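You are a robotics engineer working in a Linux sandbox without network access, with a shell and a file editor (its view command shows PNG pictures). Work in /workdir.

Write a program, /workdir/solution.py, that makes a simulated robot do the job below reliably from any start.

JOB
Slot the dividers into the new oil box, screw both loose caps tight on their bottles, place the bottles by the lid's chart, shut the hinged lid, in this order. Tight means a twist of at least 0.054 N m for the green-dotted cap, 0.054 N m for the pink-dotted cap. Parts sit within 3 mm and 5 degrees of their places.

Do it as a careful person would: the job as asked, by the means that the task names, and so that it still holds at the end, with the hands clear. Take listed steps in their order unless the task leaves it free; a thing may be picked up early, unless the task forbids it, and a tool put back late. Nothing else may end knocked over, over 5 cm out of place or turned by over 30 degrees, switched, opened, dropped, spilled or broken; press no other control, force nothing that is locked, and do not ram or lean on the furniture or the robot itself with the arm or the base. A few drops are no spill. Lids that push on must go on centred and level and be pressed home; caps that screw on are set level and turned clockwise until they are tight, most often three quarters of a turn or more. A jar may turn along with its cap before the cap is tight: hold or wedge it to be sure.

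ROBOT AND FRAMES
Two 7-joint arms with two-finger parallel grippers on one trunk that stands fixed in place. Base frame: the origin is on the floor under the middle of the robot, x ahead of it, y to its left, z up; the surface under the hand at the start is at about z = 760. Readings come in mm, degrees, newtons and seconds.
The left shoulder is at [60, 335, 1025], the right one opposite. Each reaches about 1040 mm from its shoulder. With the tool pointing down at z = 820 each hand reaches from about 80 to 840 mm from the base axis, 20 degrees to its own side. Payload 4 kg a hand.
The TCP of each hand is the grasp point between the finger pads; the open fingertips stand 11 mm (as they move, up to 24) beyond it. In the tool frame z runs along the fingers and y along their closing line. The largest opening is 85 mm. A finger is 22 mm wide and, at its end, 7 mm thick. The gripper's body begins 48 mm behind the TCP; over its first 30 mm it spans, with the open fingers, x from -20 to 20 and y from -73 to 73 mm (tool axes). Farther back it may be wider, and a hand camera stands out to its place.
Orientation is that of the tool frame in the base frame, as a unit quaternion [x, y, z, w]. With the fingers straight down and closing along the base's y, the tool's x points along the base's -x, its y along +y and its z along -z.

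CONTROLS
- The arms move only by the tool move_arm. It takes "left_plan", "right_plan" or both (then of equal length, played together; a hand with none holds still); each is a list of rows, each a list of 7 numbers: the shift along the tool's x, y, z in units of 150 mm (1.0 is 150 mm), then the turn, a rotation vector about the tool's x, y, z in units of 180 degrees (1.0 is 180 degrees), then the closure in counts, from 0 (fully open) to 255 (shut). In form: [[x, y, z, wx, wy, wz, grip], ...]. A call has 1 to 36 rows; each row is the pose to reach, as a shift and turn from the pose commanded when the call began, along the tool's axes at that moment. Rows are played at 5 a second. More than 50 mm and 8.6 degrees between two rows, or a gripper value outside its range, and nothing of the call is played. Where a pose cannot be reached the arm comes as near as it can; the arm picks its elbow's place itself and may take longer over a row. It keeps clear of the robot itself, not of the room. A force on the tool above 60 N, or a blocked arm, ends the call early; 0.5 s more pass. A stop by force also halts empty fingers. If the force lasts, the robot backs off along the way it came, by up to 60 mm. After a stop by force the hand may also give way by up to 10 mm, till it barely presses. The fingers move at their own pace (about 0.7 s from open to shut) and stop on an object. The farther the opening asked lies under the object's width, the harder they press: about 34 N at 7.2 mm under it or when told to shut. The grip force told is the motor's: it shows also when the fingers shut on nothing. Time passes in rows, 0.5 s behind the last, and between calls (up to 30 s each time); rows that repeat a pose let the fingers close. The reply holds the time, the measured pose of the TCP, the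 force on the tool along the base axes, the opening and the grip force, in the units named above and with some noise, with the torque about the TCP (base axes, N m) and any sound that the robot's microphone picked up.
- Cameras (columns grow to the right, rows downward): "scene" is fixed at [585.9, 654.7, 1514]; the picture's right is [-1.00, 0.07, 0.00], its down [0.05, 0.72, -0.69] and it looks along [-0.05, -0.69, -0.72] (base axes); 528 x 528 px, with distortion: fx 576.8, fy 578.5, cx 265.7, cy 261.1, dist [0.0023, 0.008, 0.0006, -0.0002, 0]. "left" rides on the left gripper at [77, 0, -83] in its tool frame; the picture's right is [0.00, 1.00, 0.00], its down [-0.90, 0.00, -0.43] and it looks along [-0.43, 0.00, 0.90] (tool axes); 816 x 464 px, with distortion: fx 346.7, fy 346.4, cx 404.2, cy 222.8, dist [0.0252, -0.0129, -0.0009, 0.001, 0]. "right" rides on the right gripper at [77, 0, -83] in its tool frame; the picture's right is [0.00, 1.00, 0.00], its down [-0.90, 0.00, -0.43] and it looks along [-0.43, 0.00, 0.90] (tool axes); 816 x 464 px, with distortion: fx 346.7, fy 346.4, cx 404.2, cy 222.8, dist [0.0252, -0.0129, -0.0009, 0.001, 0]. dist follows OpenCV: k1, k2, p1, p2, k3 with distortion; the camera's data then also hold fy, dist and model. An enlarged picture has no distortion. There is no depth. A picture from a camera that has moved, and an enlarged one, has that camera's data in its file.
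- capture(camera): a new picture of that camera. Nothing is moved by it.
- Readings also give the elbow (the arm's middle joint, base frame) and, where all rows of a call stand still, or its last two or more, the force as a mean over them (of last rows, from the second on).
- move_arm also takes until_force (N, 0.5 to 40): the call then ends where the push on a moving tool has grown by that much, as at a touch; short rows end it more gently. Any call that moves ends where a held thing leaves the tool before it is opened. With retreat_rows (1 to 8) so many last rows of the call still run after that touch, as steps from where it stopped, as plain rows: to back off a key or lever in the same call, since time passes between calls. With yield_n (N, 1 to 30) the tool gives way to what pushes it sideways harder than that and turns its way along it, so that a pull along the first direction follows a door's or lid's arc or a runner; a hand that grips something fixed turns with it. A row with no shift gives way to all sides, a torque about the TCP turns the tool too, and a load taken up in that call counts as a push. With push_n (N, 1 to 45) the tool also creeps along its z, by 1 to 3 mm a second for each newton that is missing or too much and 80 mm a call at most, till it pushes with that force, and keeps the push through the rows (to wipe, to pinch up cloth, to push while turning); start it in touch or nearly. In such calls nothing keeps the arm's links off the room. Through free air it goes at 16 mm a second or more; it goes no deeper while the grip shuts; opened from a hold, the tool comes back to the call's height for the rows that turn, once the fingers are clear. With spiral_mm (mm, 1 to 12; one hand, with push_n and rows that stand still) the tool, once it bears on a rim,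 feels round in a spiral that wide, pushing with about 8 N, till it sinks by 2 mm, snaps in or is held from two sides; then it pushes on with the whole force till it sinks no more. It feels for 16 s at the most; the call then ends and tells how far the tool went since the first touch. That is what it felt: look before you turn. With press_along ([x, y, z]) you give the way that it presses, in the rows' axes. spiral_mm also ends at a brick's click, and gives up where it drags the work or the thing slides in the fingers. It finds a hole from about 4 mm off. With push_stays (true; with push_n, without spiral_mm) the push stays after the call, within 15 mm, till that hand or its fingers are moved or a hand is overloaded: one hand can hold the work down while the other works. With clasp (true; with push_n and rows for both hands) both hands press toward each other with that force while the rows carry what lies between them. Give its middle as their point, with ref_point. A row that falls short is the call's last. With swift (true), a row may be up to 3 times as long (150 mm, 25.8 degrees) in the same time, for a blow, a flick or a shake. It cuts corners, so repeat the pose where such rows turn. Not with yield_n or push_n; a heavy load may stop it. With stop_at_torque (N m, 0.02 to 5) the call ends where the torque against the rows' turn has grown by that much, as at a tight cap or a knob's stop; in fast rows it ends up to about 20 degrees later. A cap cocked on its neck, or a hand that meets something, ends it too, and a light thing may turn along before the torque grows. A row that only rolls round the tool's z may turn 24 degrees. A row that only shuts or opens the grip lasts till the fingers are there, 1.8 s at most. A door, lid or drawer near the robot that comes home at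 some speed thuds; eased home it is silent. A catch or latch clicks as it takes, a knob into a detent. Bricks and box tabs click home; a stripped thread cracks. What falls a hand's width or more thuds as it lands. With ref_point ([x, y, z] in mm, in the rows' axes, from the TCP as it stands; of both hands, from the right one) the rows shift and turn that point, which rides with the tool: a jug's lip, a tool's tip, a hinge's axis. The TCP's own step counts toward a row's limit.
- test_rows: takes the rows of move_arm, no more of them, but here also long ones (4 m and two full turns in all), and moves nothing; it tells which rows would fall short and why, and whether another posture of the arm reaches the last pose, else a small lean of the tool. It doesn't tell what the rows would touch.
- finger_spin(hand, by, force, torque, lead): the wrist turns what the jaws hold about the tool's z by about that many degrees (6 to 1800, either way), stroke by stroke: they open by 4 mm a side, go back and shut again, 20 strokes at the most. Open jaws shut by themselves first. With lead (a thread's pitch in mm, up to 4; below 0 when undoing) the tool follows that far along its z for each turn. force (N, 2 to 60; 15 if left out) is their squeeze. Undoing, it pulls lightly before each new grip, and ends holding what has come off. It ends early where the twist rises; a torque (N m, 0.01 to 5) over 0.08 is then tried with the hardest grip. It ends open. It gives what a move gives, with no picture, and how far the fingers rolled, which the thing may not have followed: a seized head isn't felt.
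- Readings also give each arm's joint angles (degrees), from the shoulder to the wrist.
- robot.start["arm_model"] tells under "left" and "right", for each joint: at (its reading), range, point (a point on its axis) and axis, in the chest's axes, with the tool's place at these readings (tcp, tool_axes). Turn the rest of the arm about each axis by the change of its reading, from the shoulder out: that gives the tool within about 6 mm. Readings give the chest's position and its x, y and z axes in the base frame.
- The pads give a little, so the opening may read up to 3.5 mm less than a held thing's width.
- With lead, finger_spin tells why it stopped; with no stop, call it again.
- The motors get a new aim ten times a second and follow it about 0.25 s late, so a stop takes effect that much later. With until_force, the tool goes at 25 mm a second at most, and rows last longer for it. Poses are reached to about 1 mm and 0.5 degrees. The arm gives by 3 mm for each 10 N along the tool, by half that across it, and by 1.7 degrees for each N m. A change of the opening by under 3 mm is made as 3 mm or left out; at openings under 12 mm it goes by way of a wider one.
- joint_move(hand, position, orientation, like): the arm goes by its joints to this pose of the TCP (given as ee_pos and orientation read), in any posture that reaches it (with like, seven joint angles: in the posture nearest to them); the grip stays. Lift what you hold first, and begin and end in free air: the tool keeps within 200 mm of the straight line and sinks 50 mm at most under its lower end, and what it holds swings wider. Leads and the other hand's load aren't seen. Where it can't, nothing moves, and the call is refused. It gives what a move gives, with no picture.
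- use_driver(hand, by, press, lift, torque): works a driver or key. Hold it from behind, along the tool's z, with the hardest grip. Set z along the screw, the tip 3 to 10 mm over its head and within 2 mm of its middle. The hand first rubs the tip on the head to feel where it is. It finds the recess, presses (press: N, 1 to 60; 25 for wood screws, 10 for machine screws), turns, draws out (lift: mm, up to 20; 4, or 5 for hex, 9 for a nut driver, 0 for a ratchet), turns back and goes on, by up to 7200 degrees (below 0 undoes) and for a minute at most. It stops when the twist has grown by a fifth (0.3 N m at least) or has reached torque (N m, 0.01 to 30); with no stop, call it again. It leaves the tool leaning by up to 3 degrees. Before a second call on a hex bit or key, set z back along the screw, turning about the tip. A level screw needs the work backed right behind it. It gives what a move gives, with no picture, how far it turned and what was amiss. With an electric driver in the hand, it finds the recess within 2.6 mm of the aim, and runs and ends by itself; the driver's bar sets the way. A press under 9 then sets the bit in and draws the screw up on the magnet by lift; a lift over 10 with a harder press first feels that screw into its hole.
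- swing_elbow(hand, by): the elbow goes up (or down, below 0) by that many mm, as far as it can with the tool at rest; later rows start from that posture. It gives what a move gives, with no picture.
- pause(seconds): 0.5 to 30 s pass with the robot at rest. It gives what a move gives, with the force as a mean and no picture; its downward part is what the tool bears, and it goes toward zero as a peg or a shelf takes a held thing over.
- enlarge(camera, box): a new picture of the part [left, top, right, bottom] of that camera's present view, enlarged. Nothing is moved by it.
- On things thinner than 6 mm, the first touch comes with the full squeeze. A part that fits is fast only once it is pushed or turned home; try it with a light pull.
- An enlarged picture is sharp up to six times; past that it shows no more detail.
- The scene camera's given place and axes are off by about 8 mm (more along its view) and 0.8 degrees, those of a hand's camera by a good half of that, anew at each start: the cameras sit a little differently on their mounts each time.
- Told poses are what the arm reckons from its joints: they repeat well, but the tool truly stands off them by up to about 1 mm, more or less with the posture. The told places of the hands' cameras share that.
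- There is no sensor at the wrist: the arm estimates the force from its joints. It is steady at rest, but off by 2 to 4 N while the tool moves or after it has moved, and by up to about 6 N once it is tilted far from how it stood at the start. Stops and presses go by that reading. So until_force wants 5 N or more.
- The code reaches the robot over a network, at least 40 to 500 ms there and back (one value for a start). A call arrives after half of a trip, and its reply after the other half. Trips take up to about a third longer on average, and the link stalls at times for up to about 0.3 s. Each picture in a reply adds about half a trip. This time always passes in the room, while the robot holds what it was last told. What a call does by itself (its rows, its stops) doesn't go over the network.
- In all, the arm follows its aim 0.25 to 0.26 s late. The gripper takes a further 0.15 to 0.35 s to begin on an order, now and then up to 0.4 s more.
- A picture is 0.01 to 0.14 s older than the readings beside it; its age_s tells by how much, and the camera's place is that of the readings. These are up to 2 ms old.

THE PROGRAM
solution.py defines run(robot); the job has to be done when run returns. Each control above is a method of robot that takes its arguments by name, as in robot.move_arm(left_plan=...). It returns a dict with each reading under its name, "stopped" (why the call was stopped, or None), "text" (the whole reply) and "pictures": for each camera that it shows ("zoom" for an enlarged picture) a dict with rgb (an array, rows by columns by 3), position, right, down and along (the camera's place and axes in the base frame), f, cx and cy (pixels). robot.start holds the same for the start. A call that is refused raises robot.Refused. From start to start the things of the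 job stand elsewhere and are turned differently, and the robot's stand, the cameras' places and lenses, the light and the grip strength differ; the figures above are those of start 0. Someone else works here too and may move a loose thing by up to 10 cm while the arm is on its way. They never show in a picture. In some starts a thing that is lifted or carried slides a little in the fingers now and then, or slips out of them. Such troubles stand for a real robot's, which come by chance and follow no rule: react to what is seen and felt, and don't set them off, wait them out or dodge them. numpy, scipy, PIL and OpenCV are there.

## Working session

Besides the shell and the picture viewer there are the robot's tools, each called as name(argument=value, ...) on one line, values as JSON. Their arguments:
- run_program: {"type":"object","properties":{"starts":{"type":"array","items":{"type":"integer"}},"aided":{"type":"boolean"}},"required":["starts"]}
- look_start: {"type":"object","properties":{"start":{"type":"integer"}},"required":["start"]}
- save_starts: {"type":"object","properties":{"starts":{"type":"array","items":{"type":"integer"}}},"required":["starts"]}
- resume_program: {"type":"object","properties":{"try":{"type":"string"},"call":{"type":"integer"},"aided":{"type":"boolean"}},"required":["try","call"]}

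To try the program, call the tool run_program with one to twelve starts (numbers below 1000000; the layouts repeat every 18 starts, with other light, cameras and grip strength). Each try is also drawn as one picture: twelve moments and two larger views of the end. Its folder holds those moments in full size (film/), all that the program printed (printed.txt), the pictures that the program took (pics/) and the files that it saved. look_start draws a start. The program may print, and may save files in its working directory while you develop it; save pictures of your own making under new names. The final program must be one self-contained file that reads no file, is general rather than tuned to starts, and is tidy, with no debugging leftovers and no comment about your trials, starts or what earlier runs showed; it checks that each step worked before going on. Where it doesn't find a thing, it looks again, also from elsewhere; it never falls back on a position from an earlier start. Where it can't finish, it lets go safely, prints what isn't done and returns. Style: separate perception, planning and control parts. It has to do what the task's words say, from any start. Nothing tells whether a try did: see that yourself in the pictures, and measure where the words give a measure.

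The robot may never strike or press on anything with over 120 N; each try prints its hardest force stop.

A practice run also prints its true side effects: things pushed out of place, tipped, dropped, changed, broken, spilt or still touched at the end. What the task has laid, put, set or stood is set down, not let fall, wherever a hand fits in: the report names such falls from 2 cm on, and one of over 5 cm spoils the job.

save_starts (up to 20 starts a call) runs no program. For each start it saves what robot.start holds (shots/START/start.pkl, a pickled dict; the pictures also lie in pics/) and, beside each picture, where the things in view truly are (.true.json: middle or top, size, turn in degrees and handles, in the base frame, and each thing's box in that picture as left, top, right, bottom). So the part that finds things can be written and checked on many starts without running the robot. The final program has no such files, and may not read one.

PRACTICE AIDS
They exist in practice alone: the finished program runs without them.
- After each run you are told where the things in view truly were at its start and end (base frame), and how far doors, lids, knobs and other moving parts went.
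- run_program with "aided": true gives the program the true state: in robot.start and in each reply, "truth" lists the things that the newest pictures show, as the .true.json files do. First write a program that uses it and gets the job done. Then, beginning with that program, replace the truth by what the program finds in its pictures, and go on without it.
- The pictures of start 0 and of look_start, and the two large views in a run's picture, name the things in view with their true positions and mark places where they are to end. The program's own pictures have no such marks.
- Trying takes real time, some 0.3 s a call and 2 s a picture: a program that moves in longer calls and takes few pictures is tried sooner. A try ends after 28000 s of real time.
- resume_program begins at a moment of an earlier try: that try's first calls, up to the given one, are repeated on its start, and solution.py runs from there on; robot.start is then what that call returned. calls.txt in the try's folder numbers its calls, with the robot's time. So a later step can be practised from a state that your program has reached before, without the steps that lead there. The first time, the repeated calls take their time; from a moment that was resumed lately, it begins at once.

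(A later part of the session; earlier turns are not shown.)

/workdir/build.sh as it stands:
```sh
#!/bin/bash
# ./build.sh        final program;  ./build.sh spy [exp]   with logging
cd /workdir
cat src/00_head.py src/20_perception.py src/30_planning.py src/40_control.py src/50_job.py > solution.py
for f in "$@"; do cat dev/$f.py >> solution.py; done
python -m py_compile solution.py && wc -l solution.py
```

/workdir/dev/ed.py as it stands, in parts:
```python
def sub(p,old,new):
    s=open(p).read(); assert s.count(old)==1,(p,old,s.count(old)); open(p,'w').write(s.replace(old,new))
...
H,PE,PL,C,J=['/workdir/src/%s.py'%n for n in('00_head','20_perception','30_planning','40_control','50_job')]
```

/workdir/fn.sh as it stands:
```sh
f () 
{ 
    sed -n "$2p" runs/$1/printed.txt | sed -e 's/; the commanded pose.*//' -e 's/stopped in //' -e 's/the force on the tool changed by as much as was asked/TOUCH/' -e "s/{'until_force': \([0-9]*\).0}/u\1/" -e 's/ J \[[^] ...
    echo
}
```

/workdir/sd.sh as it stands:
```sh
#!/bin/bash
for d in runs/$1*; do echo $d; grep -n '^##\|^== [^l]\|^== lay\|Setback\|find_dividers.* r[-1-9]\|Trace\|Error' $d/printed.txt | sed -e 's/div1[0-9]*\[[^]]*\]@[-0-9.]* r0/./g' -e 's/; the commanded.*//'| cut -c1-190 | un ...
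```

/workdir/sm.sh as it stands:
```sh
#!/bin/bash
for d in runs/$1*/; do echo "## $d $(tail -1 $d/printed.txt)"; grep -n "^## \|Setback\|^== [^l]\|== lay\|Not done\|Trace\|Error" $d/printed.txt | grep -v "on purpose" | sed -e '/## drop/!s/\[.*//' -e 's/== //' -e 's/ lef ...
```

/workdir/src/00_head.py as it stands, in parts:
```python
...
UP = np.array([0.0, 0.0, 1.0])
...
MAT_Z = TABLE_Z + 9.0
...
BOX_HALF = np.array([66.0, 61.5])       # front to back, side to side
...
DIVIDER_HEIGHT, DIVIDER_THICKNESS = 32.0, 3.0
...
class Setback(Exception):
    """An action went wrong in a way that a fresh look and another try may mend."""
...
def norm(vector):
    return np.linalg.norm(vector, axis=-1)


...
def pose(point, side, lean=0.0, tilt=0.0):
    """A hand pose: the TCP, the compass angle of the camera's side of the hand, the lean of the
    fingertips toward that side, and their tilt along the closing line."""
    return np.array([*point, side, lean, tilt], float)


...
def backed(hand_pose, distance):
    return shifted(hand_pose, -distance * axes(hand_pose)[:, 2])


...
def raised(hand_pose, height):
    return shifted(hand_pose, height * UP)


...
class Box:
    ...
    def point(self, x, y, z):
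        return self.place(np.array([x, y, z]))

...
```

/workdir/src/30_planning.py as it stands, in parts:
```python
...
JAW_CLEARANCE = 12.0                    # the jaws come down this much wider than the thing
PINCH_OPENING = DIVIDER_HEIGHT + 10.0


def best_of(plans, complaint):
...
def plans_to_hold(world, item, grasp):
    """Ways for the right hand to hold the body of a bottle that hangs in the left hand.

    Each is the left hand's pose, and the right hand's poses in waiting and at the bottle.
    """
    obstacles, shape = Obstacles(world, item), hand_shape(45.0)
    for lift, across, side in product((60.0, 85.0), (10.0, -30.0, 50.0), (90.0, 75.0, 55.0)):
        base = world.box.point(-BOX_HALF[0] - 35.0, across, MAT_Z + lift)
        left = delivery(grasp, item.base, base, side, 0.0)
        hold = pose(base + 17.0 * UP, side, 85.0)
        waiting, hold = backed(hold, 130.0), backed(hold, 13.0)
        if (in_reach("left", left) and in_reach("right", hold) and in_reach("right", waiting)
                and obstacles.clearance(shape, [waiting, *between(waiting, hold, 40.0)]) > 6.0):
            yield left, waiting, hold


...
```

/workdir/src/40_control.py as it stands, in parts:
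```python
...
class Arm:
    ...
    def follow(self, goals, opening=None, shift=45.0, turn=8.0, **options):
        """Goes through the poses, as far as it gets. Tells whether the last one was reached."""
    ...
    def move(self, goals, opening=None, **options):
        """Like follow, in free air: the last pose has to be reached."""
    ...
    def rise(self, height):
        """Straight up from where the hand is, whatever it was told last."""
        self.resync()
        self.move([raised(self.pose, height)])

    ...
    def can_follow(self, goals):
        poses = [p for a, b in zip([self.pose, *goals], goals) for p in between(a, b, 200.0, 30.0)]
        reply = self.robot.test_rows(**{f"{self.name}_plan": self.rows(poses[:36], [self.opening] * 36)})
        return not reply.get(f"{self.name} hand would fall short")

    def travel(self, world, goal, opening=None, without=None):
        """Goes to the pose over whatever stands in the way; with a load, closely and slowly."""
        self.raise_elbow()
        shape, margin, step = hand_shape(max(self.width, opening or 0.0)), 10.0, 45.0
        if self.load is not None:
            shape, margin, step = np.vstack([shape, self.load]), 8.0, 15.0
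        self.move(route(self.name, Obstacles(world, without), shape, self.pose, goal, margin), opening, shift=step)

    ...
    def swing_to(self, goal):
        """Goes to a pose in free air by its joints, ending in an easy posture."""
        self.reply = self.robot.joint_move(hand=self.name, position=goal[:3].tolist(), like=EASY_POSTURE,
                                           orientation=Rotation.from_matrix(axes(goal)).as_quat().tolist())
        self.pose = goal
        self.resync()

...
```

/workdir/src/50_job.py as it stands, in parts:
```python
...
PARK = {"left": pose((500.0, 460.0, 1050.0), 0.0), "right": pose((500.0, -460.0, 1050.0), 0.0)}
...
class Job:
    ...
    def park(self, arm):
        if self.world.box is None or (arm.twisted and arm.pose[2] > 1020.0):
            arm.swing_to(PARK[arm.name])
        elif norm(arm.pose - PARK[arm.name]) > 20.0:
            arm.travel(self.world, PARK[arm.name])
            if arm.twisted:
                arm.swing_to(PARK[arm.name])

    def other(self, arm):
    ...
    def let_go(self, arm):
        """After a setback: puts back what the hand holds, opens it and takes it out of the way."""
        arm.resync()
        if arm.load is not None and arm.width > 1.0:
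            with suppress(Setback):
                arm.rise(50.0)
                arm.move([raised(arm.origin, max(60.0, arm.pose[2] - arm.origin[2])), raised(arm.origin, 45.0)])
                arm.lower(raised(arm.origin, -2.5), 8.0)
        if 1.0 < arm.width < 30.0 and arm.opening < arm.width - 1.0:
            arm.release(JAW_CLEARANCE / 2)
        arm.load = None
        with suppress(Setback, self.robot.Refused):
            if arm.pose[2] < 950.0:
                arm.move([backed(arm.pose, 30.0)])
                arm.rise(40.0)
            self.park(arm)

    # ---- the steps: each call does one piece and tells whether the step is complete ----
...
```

```bash
cd /workdir; for d in runs/02[5-9]* runs/030*; do n=$(grep -n "== tighten" $d/printed.txt | head -1 | cut -d: -f1); [ -z "$n" ] && continue; s=${d##*start}; echo "$d L$((s%18))"; sed -n "$n,$((n+30))p" $d/printed.txt | grep "^  r " | head -2 | sed -e 's/F \[[^]]*\]//' | cut -c1-140; done; ls dev; python - <<'E'
import pickle
s=pickle.load(open('shots/0/start.pkl','rb')) if __import__('os').path.exists('shots/0/start.pkl') else None
import pprint; pprint.pprint(s['arm_model']['right'])
E
```

```text
runs/026_start383 L5
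  r 400 move 19  [540.3, -90.0, 856.0] 87 85 2  w 45.1 0 J [-43, 93, -64, 94, -19, 41, 124] t 684.9 
  r 409 move 8  [537.5, 26.3, 846.5] 92 85 -2  w 45.1 0 J [-31, 97, -69, 93, -20, 28, 125] t 701.7 
runs/027_start381 L3
  r 257 move 15  [443.6, -159.7, 962.1] 84 79 -0  w 44.8 0 J [-59, 66, -60, 119, -41, 40, 136] t 380.5 
  r 258 move 4  [438.3, -139.3, 856.5] 87 85 2  w 44.8 0 J [-52, 84, -51, 111, -34, 43, 145] t 382.0 
runs/027_start404 L8
  r 494 move 15  [492.0, -112.2, 961.1] 85 80 -1  w 44.8 0 J [-53, 79, -74, 112, -19, 28, 112] t 727.2 
  r 495 move 4  [489.4, -90.6, 857.7] 87 85 3  w 44.8 0 J [-48, 96, -67, 103, -11, 35, 120] t 728.5 
runs/027_start406 L10
  r 324 move 19  [441.1, -136.0, 855.9] 88 85 2  w 44.9 0 J [-53, 86, -54, 110, -30, 41, 141] t 463.1 
  r 338 move 1  [441.2, -166.8, 858.7] 88 85 2  w 44.9 0 J [-55, 84, -52, 109, -29, 46, 140] t 482.2 
runs/029_start381 L3
  r 794 move 15  [441.5, -159.1, 963.1] 84 80 0  w 45.6 0 J [-60, 69, -64, 119, -37, 37, 132] t 1131.8 
  r 795 move 4  [437.4, -138.3, 856.9] 93 85 -3  w 45.6 0 J [-54, 87, -54, 111, -29, 41, 140] t 1133.2 
runs/029_start383 L5
  r 402 move 19  [541.4, -90.4, 854.5] 87 85 3  w 44.3 0 J [-44, 94, -67, 93, -14, 41, 119] t 688.9 
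  r 411 move 8  [540.7, 26.0, 847.2] 91 85 -1  w 44.3 0 J [-31, 99, -71, 93, -15, 28, 120] t 706.0 
runs/029_start413 L17
  r 698 move 19  [539.9, -138.2, 856.6] 87 85 3  w 44.8 0 J [-45, 88, -57, 91, -26, 51, 129] t 1294.5 
  r 707 move 8  [539.0, -22.5, 846.8] 93 85 -3  w 44.8 0 J [-35, 92, -62, 94, -29, 35, 132] t 1314.2 
runs/030_start198 L0
  r 335 move 15  [489.1, -160.8, 963.5] 84 79 1  w 45.6 0 J [-57, 71, -65, 111, -31, 39, 123] t 650.3 
  r 336 move 4  [488.5, -139.3, 857.4] 90 85 0  w 45.6 0 J [-50, 88, -57, 101, -24, 46, 132] t 652.0 
runs/030_start207 L9
  r 243 move 15  [398.1, -19.0, 961.5] 85 79 -1  w 45.1 0 J [12, 44, 14, 134, -97, 88, 175] t 392.7 
  r 244 move 4  [390.5, 10.7, 935.3] 89 85 1  w 45.1 0 J [33, 60, 39, 129, -102, 117, 176] t 394.2 
runs/030_start383 L5
  r 280 move 19  [541.0, -91.2, 855.7] 87 85 3  w 45.1 0 J [-43, 93, -65, 93, -17, 42, 122] t 477.3 
  r 289 move 8  [539.9, 25.0, 846.9] 89 84 1  w 45.1 0 J [-31, 97, -70, 93, -18, 28, 123] t 494.5 
runs/030_start404 L8
  r 483 move 15  [492.5, -114.5, 961.1] 84 79 1  w 45.2 0 J [-53, 77, -72, 112, -24, 29, 116] t 710.3 
  r 484 move 4  [489.1, -90.8, 857.0] 91 85 -1  w 45.2 0 J [-48, 94, -65, 103, -17, 35, 125] t 711.7 
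runs/030_start411 L15
  r 451 move 15  [443.7, -158.5, 961.3] 84 79 -0  w 44.7 0 J [-58, 66, -60, 119, -42, 40, 137] t 826.5 
  r 452 move 4  [437.8, -137.9, 856.9] 89 85 1  w 44.7 0 J [-52, 84, -51, 111, -34, 43, 146] t 828.1 
runs/030_start413 L17
  r 217 move 15  [536.4, -158.8, 961.5] 84 79 -0  w 44.8 0 J [-52, 72, -64, 102, -30, 44, 120] t 429.8 
  r 218 move 4  [538.6, -138.5, 857.0] 86 85 4  w 44.8 0 J [-46, 88, -58, 92, -25, 50, 128] t 431.6 
P.py
aided.py
base0.py
base1.py
ctl.py
data.py
e1.py
ed.py
exp.py
exp_collect.py
exp_drop.py
exp_look.py
meas.py
meas2.py
mk_ly.py
mock.py
mont.py
slips.py
spy.py
t_ba.py
t_box.py
t_cal.py
t_d.py
t_e.py
t_e2.py
t_e3.py
t_e4.py
t_e5.py
t_e6.py
t_e7.py
t_e8.py
t_fb.py
t_fb2.py
t_fd.py
t_g.py
t_h.py
t_h2.py
t_items.py
t_items2.py
t_lay.py
t_lean.py
t_lean2.py
t_ly.py
t_plan.py
t_prof.py
t_ring.py
t_sc.py
t_sup.py
t_v.py
t_w.py
v1.py
wl.py
{'at': [-7.83, 17.52, -44.4, 81.63, 12.18, 85.69, 143.83],
 'axis': [[0.0, 0.0, 1.0],
          [0.1363, 0.9907, 0.0],
          [-0.2983, 0.041, -0.9536],
          [-0.5636, 0.7987, 0.2107],
          [-0.8055, -0.5879, 0.074],
          [-0.5895, 0.8077, 0.0002],
          [-0.0009, -0.0009, 1.0]],
 'point': [[60.0, -330.0, -128.4],
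           [59.3, -335.3, 0.0],
           [121.2, -350.3, 200.6],
           [180.3, -353.8, 402.6],
           [344.6, -226.2, 388.5],
           [429.8, -163.8, 380.7],
           [429.9, -163.5, 213.2]],
 'range': [[-175.0, 175.0],
           [-126.0, 126.0],
           [-175.0, 175.0],
           [2.0, 145.0],
           [-175.0, 175.0],
           [-117.0, 117.0],
           [-175.0, 175.0]],
 'slides': [False, False, False, False, False, False, False],
 'tcp': [430.0, -163.3, 71.2],
 'tool_axes': [[-1.0, 0.0009, -0.0009],
               [0.0008, 1.0, 0.0009],
               [0.0009, 0.0009, -1.0]]}
```

```bash
cd /workdir; for d in runs/01[0-9]* runs/02[0-5]*; do n=$(grep -n "== tighten" $d/printed.txt | head -1 | cut -d: -f1); [ -z "$n" ] && continue; s=${d##*start}; L=$((s%18)); case $L in 1|2|4|6|7|9) ;; *) continue;; esac; echo "$d L$L"; sed -n "$n,$((n+40))p" $d/printed.txt | grep "^  r " | head -3 | sed -e 's/F \[[^]]*\]//' | cut -c1-140; done; grep -n "def tighten" -A25 tmp/src_bak_0245/50_job.py | head -40
```

```text
runs/014_start22 L4
  r move 21  [448.3, 23.0, 984.8] 134 83 -47  w 45.3 2 J [139, -94, 93, 122, 39, 7, 60] t 220.7 ['stops so far: 1, the hardest at 68 N', 'st
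runs/021_start307 L1
  r 213 move 15  [397.1, -206.1, 961.8] 83 80 1  w 45.1 0 J [-60, 55, -42, 124, -50, 57, 151] t 375.4 
  r 214 move 4  [390.0, -189.8, 857.6] 91 85 -1  w 45.1 0 J [-54, 75, -37, 116, -42, 55, 159] t 377.0 
  r 223 move 8  [390.3, -72.9, 847.0] 91 85 -1  w 45.1 0 J [-49, 91, -55, 121, -40, 26, 155] t 394.6 
runs/021_start308 L2
  r 204 move 15  [397.9, -158.5, 961.5] 84 79 1  w 45.6 0 J [-57, 57, -49, 127, -56, 47, 154] t 333.1 
  r 205 move 4  [390.1, -139.8, 857.5] 93 85 -3  w 45.6 0 J [-53, 81, -44, 120, -43, 43, 159] t 334.6 
  r 214 move 8  [390.0, -23.4, 846.7] 93 85 -3  w 45.6 0 J [-45, 99, -62, 122, -37, 15, 152] t 350.2 
runs/021_start310 L4
  r 222 move 15  [445.7, -64.3, 962.3] 84 80 0  w 45.1 0 J [-49, 76, -72, 123, -45, 18, 137] t 396.9 
  r 223 move 4  [439.3, -39.1, 856.8] 92 85 -2  w 45.1 0 J [-43, 93, -61, 114, -37, 24, 146] t 398.6 
  r 232 move 8  [440.3, 78.3, 846.8] 91 85 -1  w 45.1 0 J [-29, 104, -72, 111, -37, 7, 148] t 415.9 
358:    def tighten(self, bottle):
359-        """The right hand holds the bottle while the left one turns the cap up to its twist."""
360-        left, right = self.left, self.right
361-        up, down = plan_transfer(left.name, self.world, bottle, bottle.base, leans=(0.0,))
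362-        for station, waiting, hold in plans_to_hold(self.world, bottle, up):
363-            if right.can_follow([raised(waiting, 100.0), waiting, hold]):
364-                break
365-        else:
366-            raise Setback("no way to hold the bottle")
367-        self.park(left)
368-        right.move([raised(waiting, 100.0), waiting], 45.0)
369-        grasp = self.take(left, bottle, up)
370-        hanging = from_tool(station, in_tool(grasp, bottle.base) * [1, 0, 1])
371-        left.travel(self.world, station, without=bottle)
372-        try:
373-            right.move([hold], shift=15.0)
374-            strokes = self.strokes.pop(bottle.number)       # a cap that came up alone has to be run down anew
375-            right.grasp(hanging[None], 2 * BODY_RADIUS)
376-            self.strokes[bottle.number] = strokes
377-            if any(left.spin(360.0, TIGHT_TWIST, THREAD_PITCH) for _ in range(2)):
378-                self.loose.discard(bottle.number)
379-            left.move([station])
380-            left.grasp(item_shape(replace(bottle, base=hanging)), 2 * CAP_RADIUS)
381-            left.origin = grasp
382-        finally:
383-            right.release(20.0)
```

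```bash
cd /workdir/dev; cat ed.py; cat > /tmp/e.py <<'E'
from ed import *
sub(PL,'''PINCH_OPENING = DIVIDER_HEIGHT + 10.0
''','''PINCH_OPENING = DIVIDER_HEIGHT + 10.0
HANDS_MEET = np.array([500.0, -20.0, MAT_Z])    # where both arms work together with most ease
''')
sub(PL,'''    for lift, across, side in product((60.0, 85.0), (10.0, -30.0, 50.0), (90.0, 75.0, 55.0)):
        base = world.box.point(-BOX_HALF[0] - 35.0, across, MAT_Z + lift)
''','''    front, right = -BOX_HALF - 35.0
    spots = [world.box.point(x, y, MAT_Z) for x, y in ((front, 50.0), (front, 10.0), (front, -30.0), (-50.0, right), (-10.0, right))]
    for lift, side, spot in product((60.0, 85.0), (90.0, 75.0), sorted(spots, key=lambda spot: norm(spot - HANDS_MEET))):
        base = spot + lift * UP
''')
sub(J,'''        if self.world.box is None or (arm.twisted and arm.pose[2] > 1020.0):
            arm.swing_to(PARK[arm.name])
        elif norm(arm.pose - PARK[arm.name]) > 20.0:
            arm.travel(self.world, PARK[arm.name])
            if arm.twisted:
                arm.swing_to(PARK[arm.name])
''','''        goal = PARK[arm.name]
        if self.world.box is not None and norm(arm.pose - goal) > 20.0 and not (arm.twisted and arm.pose[2] > 1020.0):
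            with suppress(OutOfReach):
                arm.travel(self.world, goal)
        if arm.twisted or norm(arm.pose - goal) > 20.0:
            arm.swing_to(goal)
''')
sub(J,'''        for station, waiting, hold in plans_to_hold(self.world, bottle, up):
            if right.can_follow([raised(waiting, 100.0), waiting, hold]):
                break
        else:
            raise Setback("no way to hold the bottle")
        self.park(left)
        right.move([raised(waiting, 100.0), waiting], 45.0)
''','''        self.park(left)
        for station, waiting, hold in plans_to_hold(self.world, bottle, up):
            way = [raised(waiting, 100.0), waiting]
            if right.can_follow([*way, hold]) and right.follow(way, 45.0) and right.can_follow([hold]):
                break
            self.park(right)
        else:
            raise Setback("no way to hold the bottle")
''')
sub(J,'''        with suppress(Setback, self.robot.Refused):
            if arm.pose[2] < 950.0:
                arm.move([backed(arm.pose, 30.0)])
                arm.rise(40.0)
            self.park(arm)
''','''        with suppress(Setback, self.robot.Refused):
            if arm.pose[2] < 950.0:
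                arm.follow([backed(arm.pose, 30.0), raised(backed(arm.pose, 30.0), 40.0)])
            self.park(arm)
''')
E
PYTHONPATH=.:$PYTHONPATH python /tmp/e.py; cd ..; ./build.sh spy
```

```text
def sub(p,old,new):
    s=open(p).read(); assert s.count(old)==1,(p,old,s.count(old)); open(p,'w').write(s.replace(old,new))
def cut(p,a,b,new):
    s=open(p).read(); i=s.index(a); j=s.index(b,i) if b else len(s); open(p,'w').write(s[:i]+new+s[j:])
H,PE,PL,C,J=['/workdir/src/%s.py'%n for n in('00_head','20_perception','30_planning','40_control','50_job')]
2472 solution.py
```

run_program(starts=[207,418,420,416,421,415,198], aided=true)

```text
start 207: the program ran to its end; ended at 1416 s after 855 calls; force stops 0; side effects: none; picture: runs/031_start207/film.png
truly, at the start (base frame, mm): long divider middle [560.0, -65.0, 785.0], turned -90.0 degrees; short divider middle [460.0, -65.0, 785.0], turned -90.0 degrees; long divider middle [510.0, -65.0, 785.0], turned -90.0 degrees; short divider middle [410.0, -65.0, 785.0], turned -90.0 degrees; patchouli oil bottle middle [500.0, 313.0, 799.0], turned -115.0 degrees; lime oil bottle middle [427.0, 243.0, 797.0], turned 29.0 degrees; clove oil bottle middle [560.0, 255.0, 799.0], turned -91.0 degrees; jasmine oil bottle middle [554.0, 440.0, 772.0], turned 179.0 degrees; chamomile oil bottle middle [531.0, 359.0, 799.0], turned -168.0 degrees; rose oil bottle middle [440.0, 309.0, 797.0], turned -80.0 degrees; pepper oil bottle middle [494.0, 221.0, 799.0], turned -82.0 degrees; mandarin oil bottle middle [442.0, 440.0, 772.0], turned -180.0 degrees; juniper oil bottle middle [571.0, 306.0, 799.0], turned 45.0 degrees; green-dotted cap middle [326.0, 264.0, 770.0], turned -80.0 degrees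; pink-dotted cap middle [383.0, 309.0, 778.0], turned -90.0 degrees; hinged lid middle [603.0, 130.0, 868.0], turned to 108.0 degrees (shut 0.0, open 108.0)
truly, at the end (base frame, mm): long divider middle [490.0, 147.0, 790.0], turned 0.0 degrees; short divider middle [510.0, 129.0, 790.0], turned -90.0 degrees; long divider middle [490.0, 110.0, 790.0], turned 0.0 degrees; short divider middle [470.0, 128.0, 790.0], turned -90.0 degrees; patchouli oil bottle middle [529.0, 166.0, 804.0], turned -55.0 degrees; lime oil bottle middle [530.0, 129.0, 802.0], turned 117.0 degrees; clove oil bottle middle [530.0, 92.0, 804.0], turned -121.0 degrees; jasmine oil bottle middle [490.0, 164.0, 804.0], turned 125.0 degrees; chamomile oil bottle middle [490.0, 129.0, 804.0], turned 149.0 degrees; rose oil bottle middle [491.0, 91.0, 802.0], turned 132.0 degrees; pepper oil bottle middle [450.0, 165.0, 804.0], turned -37.0 degrees; mandarin oil bottle middle [451.0, 128.0, 804.0], turned 172.0 degrees; juniper oil bottle middle [451.0, 92.0, 804.0], turned 15.0 degrees; green-dotted cap middle [530.0, 129.0, 825.0], turned 120.0 degrees; pink-dotted cap middle [491.0, 91.0, 825.0], turned 94.0 degrees; hinged lid middle [490.0, 129.0, 840.0], turned to -0.0 degrees (shut 0.0, open 108.0)
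truly, parts that move: hinged lid turns from 0 (shut) to 108 (open) degrees: 108 at the start, -0 to 108 on the way, -0 at the end
                                                                                                                                                                                                                                                                                                                                                                                                                                                                                                                                                                                                                                                                                                                                                                                                                                                                                                                                                                                                                                                                                                                                                                                                                                                                                                                                                                                                                                                                                                                                                                                                                                                                                                                                                                                                                                                                                                                                                                                                                                                                                                                                                                                                                                                                                                                                                            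                                                                                                                                                                                                                  
END t 1415.6 cpu 120

start 418: the program ran to its end; ended at 1094 s after 681 calls; force stops 0; side effects: none; picture: runs/031_start418/film.png
truly, at the start (base frame, mm): long divider middle [610.0, -115.0, 785.0], turned -90.0 degrees; short divider middle [510.0, -115.0, 785.0], turned -90.0 degrees; long divider middle [560.0, -115.0, 785.0], turned -90.0 degrees; short divider middle [460.0, -115.0, 785.0], turned -90.0 degrees; patchouli oil bottle middle [550.0, 263.0, 799.0], turned -115.0 degrees; lime oil bottle middle [497.0, 190.0, 797.0], turned 24.0 degrees; clove oil bottle middle [610.0, 205.0, 799.0], turned -91.0 degrees; jasmine oil bottle middle [654.0, 397.0, 773.0], turned -168.0 degrees; chamomile oil bottle middle [550.0, 317.0, 799.0], turned -67.0 degrees; rose oil bottle middle [490.0, 259.0, 797.0], turned -80.0 degrees; pepper oil bottle middle [550.0, 201.0, 799.0], turned -93.0 degrees; mandarin oil bottle middle [402.0, 337.0, 799.0], turned -60.0 degrees; juniper oil bottle middle [610.0, 259.0, 799.0], turned -69.0 degrees; green-dotted cap middle [379.0, 178.0, 769.0], turned -62.0 degrees; pink-dotted cap middle [381.0, 279.0, 769.0], turned 157.0 degrees; hinged lid middle [653.0, 80.0, 868.0], turned to 108.0 degrees (shut 0.0, open 108.0)
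truly, at the end (base frame, mm): long divider middle [539.0, 98.0, 790.0], turned 0.0 degrees; short divider middle [560.0, 80.0, 790.0], turned -90.0 degrees; long divider middle [539.0, 61.0, 790.0], turned 0.0 degrees; short divider middle [519.0, 80.0, 790.0], turned -90.0 degrees; patchouli oil bottle middle [580.0, 118.0, 804.0], turned -39.0 degrees; lime oil bottle middle [579.0, 80.0, 802.0], turned -65.0 degrees; clove oil bottle middle [580.0, 44.0, 804.0], turned -136.0 degrees; jasmine oil bottle middle [541.0, 117.0, 804.0], turned 109.0 degrees; chamomile oil bottle middle [540.0, 80.0, 804.0], turned -112.0 degrees; rose oil bottle middle [539.0, 44.0, 802.0], turned 162.0 degrees; pepper oil bottle middle [501.0, 117.0, 804.0], turned -123.0 degrees; mandarin oil bottle middle [500.0, 81.0, 804.0], turned -120.0 degrees; juniper oil bottle middle [500.0, 44.0, 804.0], turned -84.0 degrees; green-dotted cap middle [579.0, 80.0, 825.0], turned 165.0 degrees; pink-dotted cap middle [539.0, 44.0, 825.0], turned -25.0 degrees; hinged lid middle [539.0, 80.0, 840.0], turned to -0.0 degrees (shut 0.0, open 108.0)
truly, parts that move: hinged lid turns from 0 (shut) to 108 (open) degrees: 108 at the start, -0 to 108 on the way, -0 at the end
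                                                                                                                                                                                                                                                                                                                                                                                                                                                                                                                                                                                                                                                                                                                                                                                                                                                                                                                                                                                                                                                                                                                                                                                                                                                                                                                                                                                                                                                                                                                                                                                                                                                                                                                                                                                                                                                                                                                                                                                                                                                                                                                                                                                                                                                                                                                                                                                                                                                                                                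                                                                               
END t 1093.5 cpu 36

start 420: the program ran to its end; ended at 1091 s after 631 calls; force stops 0; side effects: none; picture: runs/031_start420/film.png
truly, at the start (base frame, mm): long divider middle [560.0, -165.0, 785.0], turned -90.0 degrees; short divider middle [460.0, -165.0, 785.0], turned -90.0 degrees; long divider middle [510.0, -165.0, 785.0], turned -90.0 degrees; short divider middle [410.0, -165.0, 785.0], turned -90.0 degrees; patchouli oil bottle middle [500.0, 213.0, 799.0], turned -115.0 degrees; lime oil bottle middle [439.0, 139.0, 797.0], turned -81.0 degrees; clove oil bottle middle [556.0, 136.0, 799.0], turned 137.0 degrees; jasmine oil bottle middle [537.0, 380.0, 790.0], turned -19.0 degrees; chamomile oil bottle middle [532.0, 272.0, 799.0], turned 95.0 degrees; rose oil bottle middle [416.0, 198.0, 797.0], turned -80.0 degrees; pepper oil bottle middle [497.0, 122.0, 799.0], turned 68.0 degrees; mandarin oil bottle middle [399.0, 246.0, 799.0], turned -11.0 degrees; juniper oil bottle middle [587.0, 228.0, 799.0], turned 14.0 degrees; green-dotted cap middle [352.0, 141.0, 778.0], turned 115.0 degrees; pink-dotted cap middle [329.0, 227.0, 769.0], turned -104.0 degrees; hinged lid middle [603.0, 30.0, 868.0], turned to 108.0 degrees (shut 0.0, open 108.0)
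truly, at the end (base frame, mm): long divider middle [490.0, 48.0, 790.0], turned 0.0 degrees; short divider middle [511.0, 29.0, 790.0], turned -90.0 degrees; long divider middle [491.0, 11.0, 790.0], turned 0.0 degrees; short divider middle [471.0, 29.0, 790.0], turned -90.0 degrees; patchouli oil bottle middle [531.0, 67.0, 804.0], turned -145.0 degrees; lime oil bottle middle [530.0, 29.0, 802.0], turned -168.0 degrees; clove oil bottle middle [531.0, -8.0, 804.0], turned 107.0 degrees; jasmine oil bottle middle [491.0, 66.0, 804.0], turned -63.0 degrees; chamomile oil bottle middle [491.0, 30.0, 804.0], turned 65.0 degrees; rose oil bottle middle [491.0, -7.0, 802.0], turned -160.0 degrees; pepper oil bottle middle [452.0, 66.0, 804.0], turned 113.0 degrees; mandarin oil bottle middle [451.0, 29.0, 804.0], turned -56.0 degrees; juniper oil bottle middle [452.0, -7.0, 804.0], turned -16.0 degrees; green-dotted cap middle [530.0, 29.0, 825.0], turned 6.0 degrees; pink-dotted cap middle [491.0, -7.0, 825.0], turned 129.0 degrees; hinged lid middle [491.0, 29.0, 840.0], turned to -0.0 degrees (shut 0.0, open 108.0)
truly, parts that move: hinged lid turns from 0 (shut) to 108 (open) degrees: 108 at the start, -0 to 108 on the way, -0 at the end
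                                                                                                                                                                                                                                                                                                                                                                                                                                                                                                                                                                                                                                                                                                                                                                                                                                                                                                                                                                                                                                                                                                                                                                                                                                                                                                                                                                                                                                                                                                                                                                                                                                                                                                                                                                                                                                                                                                                                                                                                                                                                                                                                                                                                                                                                                                                                                                                                                                                                                                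                                                                               
END t 1090.9 cpu 34

start 416: the program ran to its end; ended at 1010 s after 688 calls; force stops 0; side effects: none; picture: runs/031_start416/film.png
truly, at the start (base frame, mm): long divider middle [560.0, -215.0, 785.0], turned -90.0 degrees; short divider middle [460.0, -215.0, 785.0], turned -90.0 degrees; long divider middle [510.0, -215.0, 785.0], turned -90.0 degrees; short divider middle [410.0, -215.0, 785.0], turned -90.0 degrees; patchouli oil bottle middle [493.0, 156.0, 799.0], turned -98.0 degrees; lime oil bottle middle [428.0, 116.0, 797.0], turned 76.0 degrees; clove oil bottle middle [560.0, 105.0, 799.0], turned -91.0 degrees; jasmine oil bottle middle [563.0, 301.0, 790.0], turned -167.0 degrees; chamomile oil bottle middle [511.0, 247.0, 799.0], turned 51.0 degrees; rose oil bottle middle [440.0, 159.0, 797.0], turned -80.0 degrees; pepper oil bottle middle [493.0, 109.0, 799.0], turned 74.0 degrees; mandarin oil bottle middle [404.0, 236.0, 799.0], turned -19.0 degrees; juniper oil bottle middle [560.0, 159.0, 799.0], turned -69.0 degrees; green-dotted cap middle [370.0, 121.0, 778.0], turned 88.0 degrees; pink-dotted cap middle [325.0, 175.0, 769.0], turned 152.0 degrees; hinged lid middle [603.0, -20.0, 868.0], turned to 108.0 degrees (shut 0.0, open 108.0)
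truly, at the end (base frame, mm): long divider middle [490.0, -2.0, 790.0], turned 0.0 degrees; short divider middle [511.0, -21.0, 790.0], turned -90.0 degrees; long divider middle [490.0, -39.0, 790.0], turned 0.0 degrees; short divider middle [471.0, -21.0, 790.0], turned -90.0 degrees; patchouli oil bottle middle [530.0, 15.0, 804.0], turned -23.0 degrees; lime oil bottle middle [531.0, -19.0, 802.0], turned -20.0 degrees; clove oil bottle middle [530.0, -58.0, 804.0], turned -91.0 degrees; jasmine oil bottle middle [491.0, 16.0, 804.0], turned 149.0 degrees; chamomile oil bottle middle [490.0, -21.0, 804.0], turned 27.0 degrees; rose oil bottle middle [491.0, -57.0, 802.0], turned 100.0 degrees; pepper oil bottle middle [452.0, 16.0, 804.0], turned 89.0 degrees; mandarin oil bottle middle [452.0, -19.0, 804.0], turned -49.0 degrees; juniper oil bottle middle [452.0, -58.0, 804.0], turned -99.0 degrees; green-dotted cap middle [531.0, -19.0, 825.0], turned -33.0 degrees; pink-dotted cap middle [491.0, -57.0, 825.0], turned -75.0 degrees; hinged lid middle [490.0, -21.0, 840.0], turned to -0.0 degrees (shut 0.0, open 108.0)
truly, parts that move: hinged lid turns from 0 (shut) to 108 (open) degrees: 108 at the start, -0 to 108 on the way, -0 at the end
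                                                                                                                                                                                                                                                                                                                                                                                                                                                                                                                                                                                                                                                                                                                                                                                                                                                                                                                                                                                                                                                                                                                                                                                                                                                                                                                                                                                                                                                                                                                                                                                                                                                                                                                                                                                                                                                                                                                                                                                                                                                                                                                                                                                                                                                                                                                                                                                                                                                                                                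                                                                               
END t 1009.9 cpu 33

start 421: the program ran to its end; ended at 1255 s after 698 calls; force stops 0; side effects: none; picture: runs/031_start421/film.png
truly, at the start (base frame, mm): long divider middle [660.0, -115.0, 785.0], turned -90.0 degrees; short divider middle [560.0, -115.0, 785.0], turned -90.0 degrees; long divider middle [610.0, -115.0, 785.0], turned -90.0 degrees; short divider middle [510.0, -115.0, 785.0], turned -90.0 degrees; patchouli oil bottle middle [600.0, 263.0, 799.0], turned -115.0 degrees; lime oil bottle middle [527.0, 208.0, 797.0], turned -26.0 degrees; clove oil bottle middle [657.0, 173.0, 799.0], turned -151.0 degrees; jasmine oil bottle middle [705.0, 404.0, 790.0], turned 16.0 degrees; chamomile oil bottle middle [613.0, 428.0, 790.0], turned 137.0 degrees; rose oil bottle middle [540.0, 259.0, 797.0], turned -80.0 degrees; pepper oil bottle middle [617.0, 220.0, 799.0], turned -93.0 degrees; mandarin oil bottle middle [572.0, 341.0, 799.0], turned -2.0 degrees; juniper oil bottle middle [660.0, 259.0, 799.0], turned -69.0 degrees; green-dotted cap middle [465.0, 175.0, 778.0], turned 100.0 degrees; pink-dotted cap middle [495.0, 258.0, 778.0], turned -172.0 degrees; hinged lid middle [703.0, 80.0, 868.0], turned to 108.0 degrees (shut 0.0, open 108.0)
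truly, at the end (base frame, mm): long divider middle [590.0, 97.0, 790.0], turned 0.0 degrees; short divider middle [610.0, 78.0, 790.0], turned -90.0 degrees; long divider middle [590.0, 60.0, 790.0], turned 0.0 degrees; short divider middle [570.0, 78.0, 790.0], turned -90.0 degrees; patchouli oil bottle middle [629.0, 116.0, 804.0], turned -41.0 degrees; lime oil bottle middle [630.0, 79.0, 802.0], turned -145.0 degrees; clove oil bottle middle [631.0, 42.0, 804.0], turned -151.0 degrees; jasmine oil bottle middle [590.0, 115.0, 804.0], turned -29.0 degrees; chamomile oil bottle middle [590.0, 79.0, 804.0], turned 77.0 degrees; rose oil bottle middle [591.0, 42.0, 802.0], turned 162.0 degrees; pepper oil bottle middle [551.0, 114.0, 804.0], turned -108.0 degrees; mandarin oil bottle middle [551.0, 78.0, 804.0], turned -62.0 degrees; juniper oil bottle middle [551.0, 42.0, 804.0], turned -99.0 degrees; green-dotted cap middle [630.0, 79.0, 825.0], turned -44.0 degrees; pink-dotted cap middle [591.0, 42.0, 825.0], turned 52.0 degrees; hinged lid middle [590.0, 79.0, 840.0], turned to -0.0 degrees (shut 0.0, open 108.0)
truly, parts that move: hinged lid turns from 0 (shut) to 108 (open) degrees: 108 at the start, -0 to 108 on the way, -0 at the end
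                                                                                                                                                                                                                                                                                                                                                                                                                                                                                                                                                                                                                                                                                                                                                                                                                                                                                                                                                                                                                                                                                                                                                                                                                                                                                                                                                                                                                                                                                                                                                                                                                                                                                                                                                                                                                                                                                                                                                                                                                                                                                                                                                                                                                                                                                                                                                                                                                                                                                                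                                                                               
END t 1254.7 cpu 82

start 415: the program ran to its end; ended at 1135 s after 682 calls; force stops 0; side effects: none; picture: runs/031_start415/film.png
truly, at the start (base frame, mm): long divider middle [560.0, -265.0, 785.0], turned -90.0 degrees; short divider middle [460.0, -265.0, 785.0], turned -90.0 degrees; long divider middle [510.0, -265.0, 785.0], turned -90.0 degrees; short divider middle [410.0, -265.0, 785.0], turned -90.0 degrees; patchouli oil bottle middle [500.0, 113.0, 799.0], turned -115.0 degrees; lime oil bottle middle [440.0, 55.0, 797.0], turned -78.0 degrees; clove oil bottle middle [560.0, 55.0, 799.0], turned -91.0 degrees; jasmine oil bottle middle [560.0, 171.0, 799.0], turned -104.0 degrees; chamomile oil bottle middle [541.0, 252.0, 772.0], turned -177.0 degrees; rose oil bottle middle [402.0, 100.0, 797.0], turned -25.0 degrees; pepper oil bottle middle [500.0, 51.0, 799.0], turned -93.0 degrees; mandarin oil bottle middle [462.0, 203.0, 799.0], turned -41.0 degrees; juniper oil bottle middle [560.0, 109.0, 799.0], turned -69.0 degrees; green-dotted cap middle [384.0, 12.0, 778.0], turned -172.0 degrees; pink-dotted cap middle [352.0, 105.0, 778.0], turned -176.0 degrees; hinged lid middle [603.0, -70.0, 868.0], turned to 108.0 degrees (shut 0.0, open 108.0)
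truly, at the end (base frame, mm): long divider middle [490.0, -53.0, 790.0], turned 0.0 degrees; short divider middle [510.0, -71.0, 790.0], turned -90.0 degrees; long divider middle [490.0, -90.0, 790.0], turned 0.0 degrees; short divider middle [470.0, -72.0, 790.0], turned -90.0 degrees; patchouli oil bottle middle [529.0, -33.0, 804.0], turned -25.0 degrees; lime oil bottle middle [529.0, -70.0, 802.0], turned -158.0 degrees; clove oil bottle middle [531.0, -108.0, 804.0], turned -121.0 degrees; jasmine oil bottle middle [491.0, -34.0, 804.0], turned -133.0 degrees; chamomile oil bottle middle [491.0, -70.0, 804.0], turned -169.0 degrees; rose oil bottle middle [490.0, -108.0, 802.0], turned -130.0 degrees; pepper oil bottle middle [451.0, -34.0, 804.0], turned -78.0 degrees; mandarin oil bottle middle [450.0, -70.0, 804.0], turned -71.0 degrees; juniper oil bottle middle [451.0, -107.0, 804.0], turned -84.0 degrees; green-dotted cap middle [529.0, -70.0, 825.0], turned 47.0 degrees; pink-dotted cap middle [490.0, -108.0, 825.0], turned 49.0 degrees; hinged lid middle [490.0, -71.0, 840.0], turned to -0.0 degrees (shut 0.0, open 108.0)
truly, parts that move: hinged lid turns from 0 (shut) to 108 (open) degrees: 108 at the start, -0 to 108 on the way, -0 at the end
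                                                                                                                                                                                                                                                                                                                                                                                                                                                                                                                                                                                                                                                                                                                                                                                                                                                                                                                                                                                                                                                                                                                                                                                                                                                                                                                                                                                                                                                                                                                                                                                                                                                                                                                                                                                                                                                                                                                                                                                                                                                                                                                                                                                                                                                                                                                                                                                                                                                                                                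                                                                               
END t 1135.2 cpu 34

start 198: the program ran to its end; ended at 1097 s after 560 calls; force stops 0; side effects: none; picture: runs/031_start198/film.png
truly, at the start (base frame, mm): long divider middle [660.0, -215.0, 785.0], turned -90.0 degrees; short divider middle [560.0, -215.0, 785.0], turned -90.0 degrees; long divider middle [610.0, -215.0, 785.0], turned -90.0 degrees; short divider middle [510.0, -215.0, 785.0], turned -90.0 degrees; patchouli oil bottle middle [600.0, 163.0, 799.0], turned -115.0 degrees; lime oil bottle middle [540.0, 105.0, 797.0], turned -78.0 degrees; clove oil bottle middle [660.0, 105.0, 799.0], turned -91.0 degrees; jasmine oil bottle middle [660.0, 221.0, 799.0], turned -104.0 degrees; chamomile oil bottle middle [608.0, 297.0, 773.0], turned -6.0 degrees; rose oil bottle middle [540.0, 159.0, 797.0], turned -80.0 degrees; pepper oil bottle middle [600.0, 101.0, 799.0], turned -93.0 degrees; mandarin oil bottle middle [544.0, 299.0, 772.0], turned 173.0 degrees; juniper oil bottle middle [660.0, 159.0, 799.0], turned -69.0 degrees; green-dotted cap middle [432.0, 130.0, 770.0], turned -97.0 degrees; pink-dotted cap middle [495.0, 183.0, 778.0], turned -113.0 degrees; hinged lid middle [703.0, -20.0, 868.0], turned to 108.0 degrees (shut 0.0, open 108.0)
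truly, at the end (base frame, mm): long divider middle [591.0, -1.0, 790.0], turned 0.0 degrees; short divider middle [611.0, -20.0, 790.0], turned -90.0 degrees; long divider middle [591.0, -39.0, 790.0], turned 0.0 degrees; short divider middle [495.0, -215.0, 777.0], turned -90.0 degrees; patchouli oil bottle middle [600.0, 163.0, 799.0], turned -115.0 degrees; lime oil bottle middle [540.0, 105.0, 797.0], turned -78.0 degrees; clove oil bottle middle [660.0, 105.0, 799.0], turned -91.0 degrees; jasmine oil bottle middle [660.0, 221.0, 799.0], turned -104.0 degrees; chamomile oil bottle middle [608.0, 297.0, 773.0], turned -6.0 degrees; rose oil bottle middle [540.0, 159.0, 797.0], turned -80.0 degrees; pepper oil bottle middle [600.0, 101.0, 799.0], turned -93.0 degrees; mandarin oil bottle middle [544.0, 299.0, 772.0], turned 173.0 degrees; juniper oil bottle middle [660.0, 159.0, 799.0], turned -69.0 degrees; green-dotted cap middle [432.0, 130.0, 770.0], turned -97.0 degrees; pink-dotted cap middle [495.0, 183.0, 778.0], turned -113.0 degrees; hinged lid middle [703.0, -20.0, 868.0], turned to 108.0 degrees (shut 0.0, open 108.0)
truly, parts that move: hinged lid turns from 0 (shut) to 108 (open) degrees: 108 at the start, 108 to 108 on the way, 108 at the end
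                                                                                                                                                                                                                                                                                                                                                                                                                                                                                                                                                                                                                                                                                                                                                                                                                                                                                                                                                                                                                                                                                                                                                                                                                                                                                                                                                                                                                                                                                                                                                                                                                                                                                                                                                                                                                                                                                                                                                                                                                                                                                                                                                                                                                                                                                                                                                                                                                                                                                                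                                                                              
END t 1097.1 cpu 133
```

```bash
cd /workdir; ./sm.sh 031 12; ./sd.sh 031_start198 70
```

```text
## runs/031_start198/ END t 1097.1 cpu 133
 D122 D122 square_up div122 D113
   !257 Setback  the thing slipped out of the fingers ->
   !307 Setback  no divider for the next slot is in sight ->
   !357 Setback  no divider for the next slot is in sight ->
   !408 Setback  no divider for the next slot is in sight ->
   !458 Setback  no divider for the next slot is in sight ->
   !509 Setback  no divider for the next slot is in sight ->
   !559 Setback  no divider for the next slot is in sight ->
   !610 Setback  no divider for the next slot is in sight ->
   !660 Setback  no divider for the next slot is in sight ->
   !711 Setback  no divider for the next slot is in sight ->
   !761 Setback  no divider for the next slot is in sight ->
## runs/031_start207/ END t 1415.6 cpu 120
 D122 D122 D113 D113 screw_on cap#3 run_down b3 tighten b3
   !333 Setback  the thing slipped out of the fingers -> up cap#None relocate cap#None up cap#None relocate cap#None screw_on cap#7 run_down b7 tighten b7
   !602 Setback  the thing slipped out of the fingers -> up b3 relocate b3 P#7 P#3 P#2 P#6 P#0 P#8 P#4 up b5 relocate b5 P#5 up b1 relocate b1 P#1 swing_lid
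## runs/031_start415/ END t 1135.2 cpu 34
 D122 D122 D113 D113 screw_on cap#3 run_down b3 tighten b3 screw_on cap#7
   !365 Setback  the thing is not where it was -> screw_on cap#7 run_down b7 tighten b7 P#7 P#2 P#6 P#3 P#0 P#8 P#5 P#1 up b4 relocate b4 P#4 swing_lid
## runs/031_start416/ END t 1009.9 cpu 33
 D122 square_up div122 D122 D113 D113 screw_on cap#3 run_down b3 set_aside <generator object plans_to_set_aside at  relocate b3 tighten b3 screw_on cap#7 run_down b7 tighten b7 P#6 P#2 P#7 P#8 P#0 P#3 P#1 P#4 P#5 swing_lid
## runs/031_start418/ END t 1093.5 cpu 36
 D122 D122 D113 D113 screw_on cap#3 run_down b3 tighten b3 screw_on cap#7 run_down b7 tighten b7 P#7 P#2 P#6 P#3 P#0 P#8
   !704 Setback  the thing slipped out of the fingers -> P#8 P#4 P#1 up b5 relocate b5 P#5 swing_lid
## runs/031_start420/ END t 1090.9 cpu 34
 D122 D122 D113 D113 screw_on cap#3 run_down b3 tighten b3 screw_on cap#7 run_down b7 tighten b7 P#2 P#7 P#6 P#3 P#8 P#0 P#1 P#4 P#5 swing_lid
## runs/031_start421/ END t 1254.7 cpu 82
 D122 D122 D113 D113 screw_on cap#3 run_down b3 tighten b3 screw_on cap#7 run_down b7 tighten b7 P#6 P#7 P#2 P#3 P#0 P#8 P#1 P#5 P#4 swing_lid
runs/031_start198
70:== insert .
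110:== insert .
161:== square_up .
216:== insert .
257:Setback: the thing slipped out of the fingers
307:Setback: no divider for the next slot is in sight
357:Setback: no divider for the next slot is in sight
408:Setback: no divider for the next slot is in sight
458:Setback: no divider for the next slot is in sight
509:Setback: no divider for the next slot is in sight
559:Setback: no divider for the next slot is in sight
610:Setback: no divider for the next slot is in sight
660:Setback: no divider for the next slot is in sight
711:Setback: no divider for the next slot is in sight
761:Setback: no divider for the next slot is in sight
812:Setback: no divider for the next slot is in sight
```

```bash
cd /workdir; . ./fn.sh; f 031_start198 240,310 200 | grep -v "^  shot\|pause"; grep -n "def find_dividers" -B150 src/20_perception.py | grep -n "^[0-9]*.def \|^[0-9]*.class "
```

```text
  r 157 move 2  [611.3, -19.4, 852.6] -90 0 0 F [-1.2, 1.0, -1.1] w 0.0 27 t 292.9 
  r 158 move 1  [610.2, -20.1, 843.6] -90 0 0 F [-0.4, 1.3, -0.5] w 0.0 26 t 294.1 
  r 159 move 8 u10 [611.4, -20.1, 829.9] -90 0 0 F [-1.0, 0.7, 1.2] w 0.0 23 t 296.9 ["row 8 (right hand): TOUCH
  r 160 move 1  [610.8, -20.5, 859.2] -90 0 0 F [-0.2, 2.1, -1.2] w 0.0 27 t 298.2 
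=> feel_height -0.1
  r 161 move 6  [509.8, -214.8, 857.2] -90 -0 0 F [-1.0, 0.4, -0.5] w 23.9 0 t 300.4 
=> fit_divider div113[509.9, -214.1, 785.0]@89.4 r0 0.0s
  r 164 move 1  [511.3, -214.4, 833.8] -90 0 0 F [-1.6, 0.8, -0.8] w 23.9 0 t 303.9 
  r 165 move 5 u6 [510.3, -214.3, 811.9] -90 0 0 F [-0.1, 0.3, 0.4] w 23.9 0 t 305.9 
  r 166 move 1  [510.3, -214.1, 812.2] -90 0 0 F [-0.1, 0.3, 0.5] w 2.7 28 t 307.5 
      HELD r short divider [0.9, 0.4, 27.2] tilt 180
  r 167 move 1  [509.8, -214.1, 821.5] -90 0 0 F [-0.2, 0.2, -1.7] w 2.7 28 t 308.7 
      HELD r short divider [0.9, -0.1, 27.5] tilt 180
      TRUE short divider+ [510.0, -215.0, 794.0] -90.0 180
  r 168 move 3  [510.4, -214.2, 862.9] -90 0 0 F [-0.7, 0.3, -2.0] w 0.0 27 t 310.4 ['row 3 (right hand): the held thing left the tool
      TRUE short divider+ [495.0, -215.0, 777.0] -90.0 65
Setback: the thing slipped out of the fingers
== let_go left
== let_go right
  r 169 move 2  [510.3, -214.2, 933.3] -90 0 0 F [-1.7, 0.3, -2.0] w 0.0 26 t 311.7 
  r 170 move 15  [499.7, -460.2, 1049.1] 0 -0 0 F [-1.1, 1.2, -1.0] w 0.0 26 t 315.7 
  r 171 move 14  [592.0, -35.4, 996.4] 90 1 -0 F [-0.9, 1.0, -1.0] w 0.0 26 t 319.8 
=> fit_box box[591.0, -19.6]@-0.09 0.0s
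=> locate_box box[591.0, -19.6]@-0.09 0.0s
  r 174 move 7  [508.4, -255.8, 1032.9] 90 12 -7 F [0.8, 1.1, -1.0] w 0.0 27 t 324.5 
  r 179 move 5  [651.8, -269.5, 1028.6] 90 15 7 F [-0.6, 0.8, -1.3] w 0.0 27 t 331.0 
=> fit_divider None 0.1s
=> fit_divider None 0.1s
=> fit_divider None 0.1s
=> fit_divider None 0.1s
=> find_dividers [] 1.7s
  r 184 move 21  [548.6, -94.2, 1029.0] -67 21 3 F [-0.1, 0.9, -2.1] w 0.0 27 t 342.3 
  r 185 move 4  [535.3, -69.9, 1023.1] -90 22 2 F [-0.9, 1.3, -1.4] w 0.0 26 t 344.1 
=> fit_divider None 0.2s
=> fit_divider None 0.2s
=> fit_divider None 0.2s
=> fit_divider None 0.2s
=> find_dividers [] 2.5s
  r 190 move 5  [580.7, -223.8, 1056.0] -90 -7 0 F [-0.2, 2.4, -1.4] w 0.0 26 t 353.1 
=> fit_divider None 0.2s
=> fit_divider None 0.3s
=> fit_divider None 0.3s
=> fit_divider None 0.3s
=> find_dividers [] 3.2s
  r 195 move 8  [446.8, 29.9, 1027.0] -90 17 4 F [-1.6, 0.8, -1.6] w 0.0 27 t 363.4 
=> fit_divider None 0.3s
=> fit_divider None 0.3s
=> fit_divider None 0.3s
=> fit_divider None 0.3s
=> find_dividers [] 3.8s
  r 200 move 8  [571.4, -19.7, 852.2] -90 0 -0 F [-0.6, 0.3, -0.3] w 0.0 27 t 374.1 
  r 201 move 1  [571.0, -19.5, 843.6] -90 0 -0 F [-0.5, 0.7, 0.4] w 0.0 27 t 375.3 
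  r 202 move 8 u10 [570.4, -19.9, 821.6] -90 0 -0 F [-0.3, 1.4, -0.4] w 0.0 26 t 377.9 
  r 203 move 1  [571.2, -20.6, 851.8] -90 0 -0 F [-0.3, 1.4, -0.8] w 0.0 27 t 379.1 
=> feel_height -8.4
Setback: no divider for the next slot is in sight
== let_go left
== let_go right
  r 204 move 2  [570.8, -20.0, 921.6] -90 0 -0 F [-0.8, 0.8, -1.6] w 0.0 26 t 380.4 

13:325-def locate_box(view, guess):
22:334-def find_mat(views, box):
36:348-def read_chart(view, box):
54:366-def divider_outline(divider, eye):
67:379-def fit_divider(views, guesses, reach, swing=4.0):
77:389-def with_notches_read(views, divider):
86:398-class WoodMap:
116:428-def fit_plate(maps, near):
133:445-def refit(views, rough):
142:454-def upright_strips(views, world, sheet):
151:463:def find_dividers(views, world):
```

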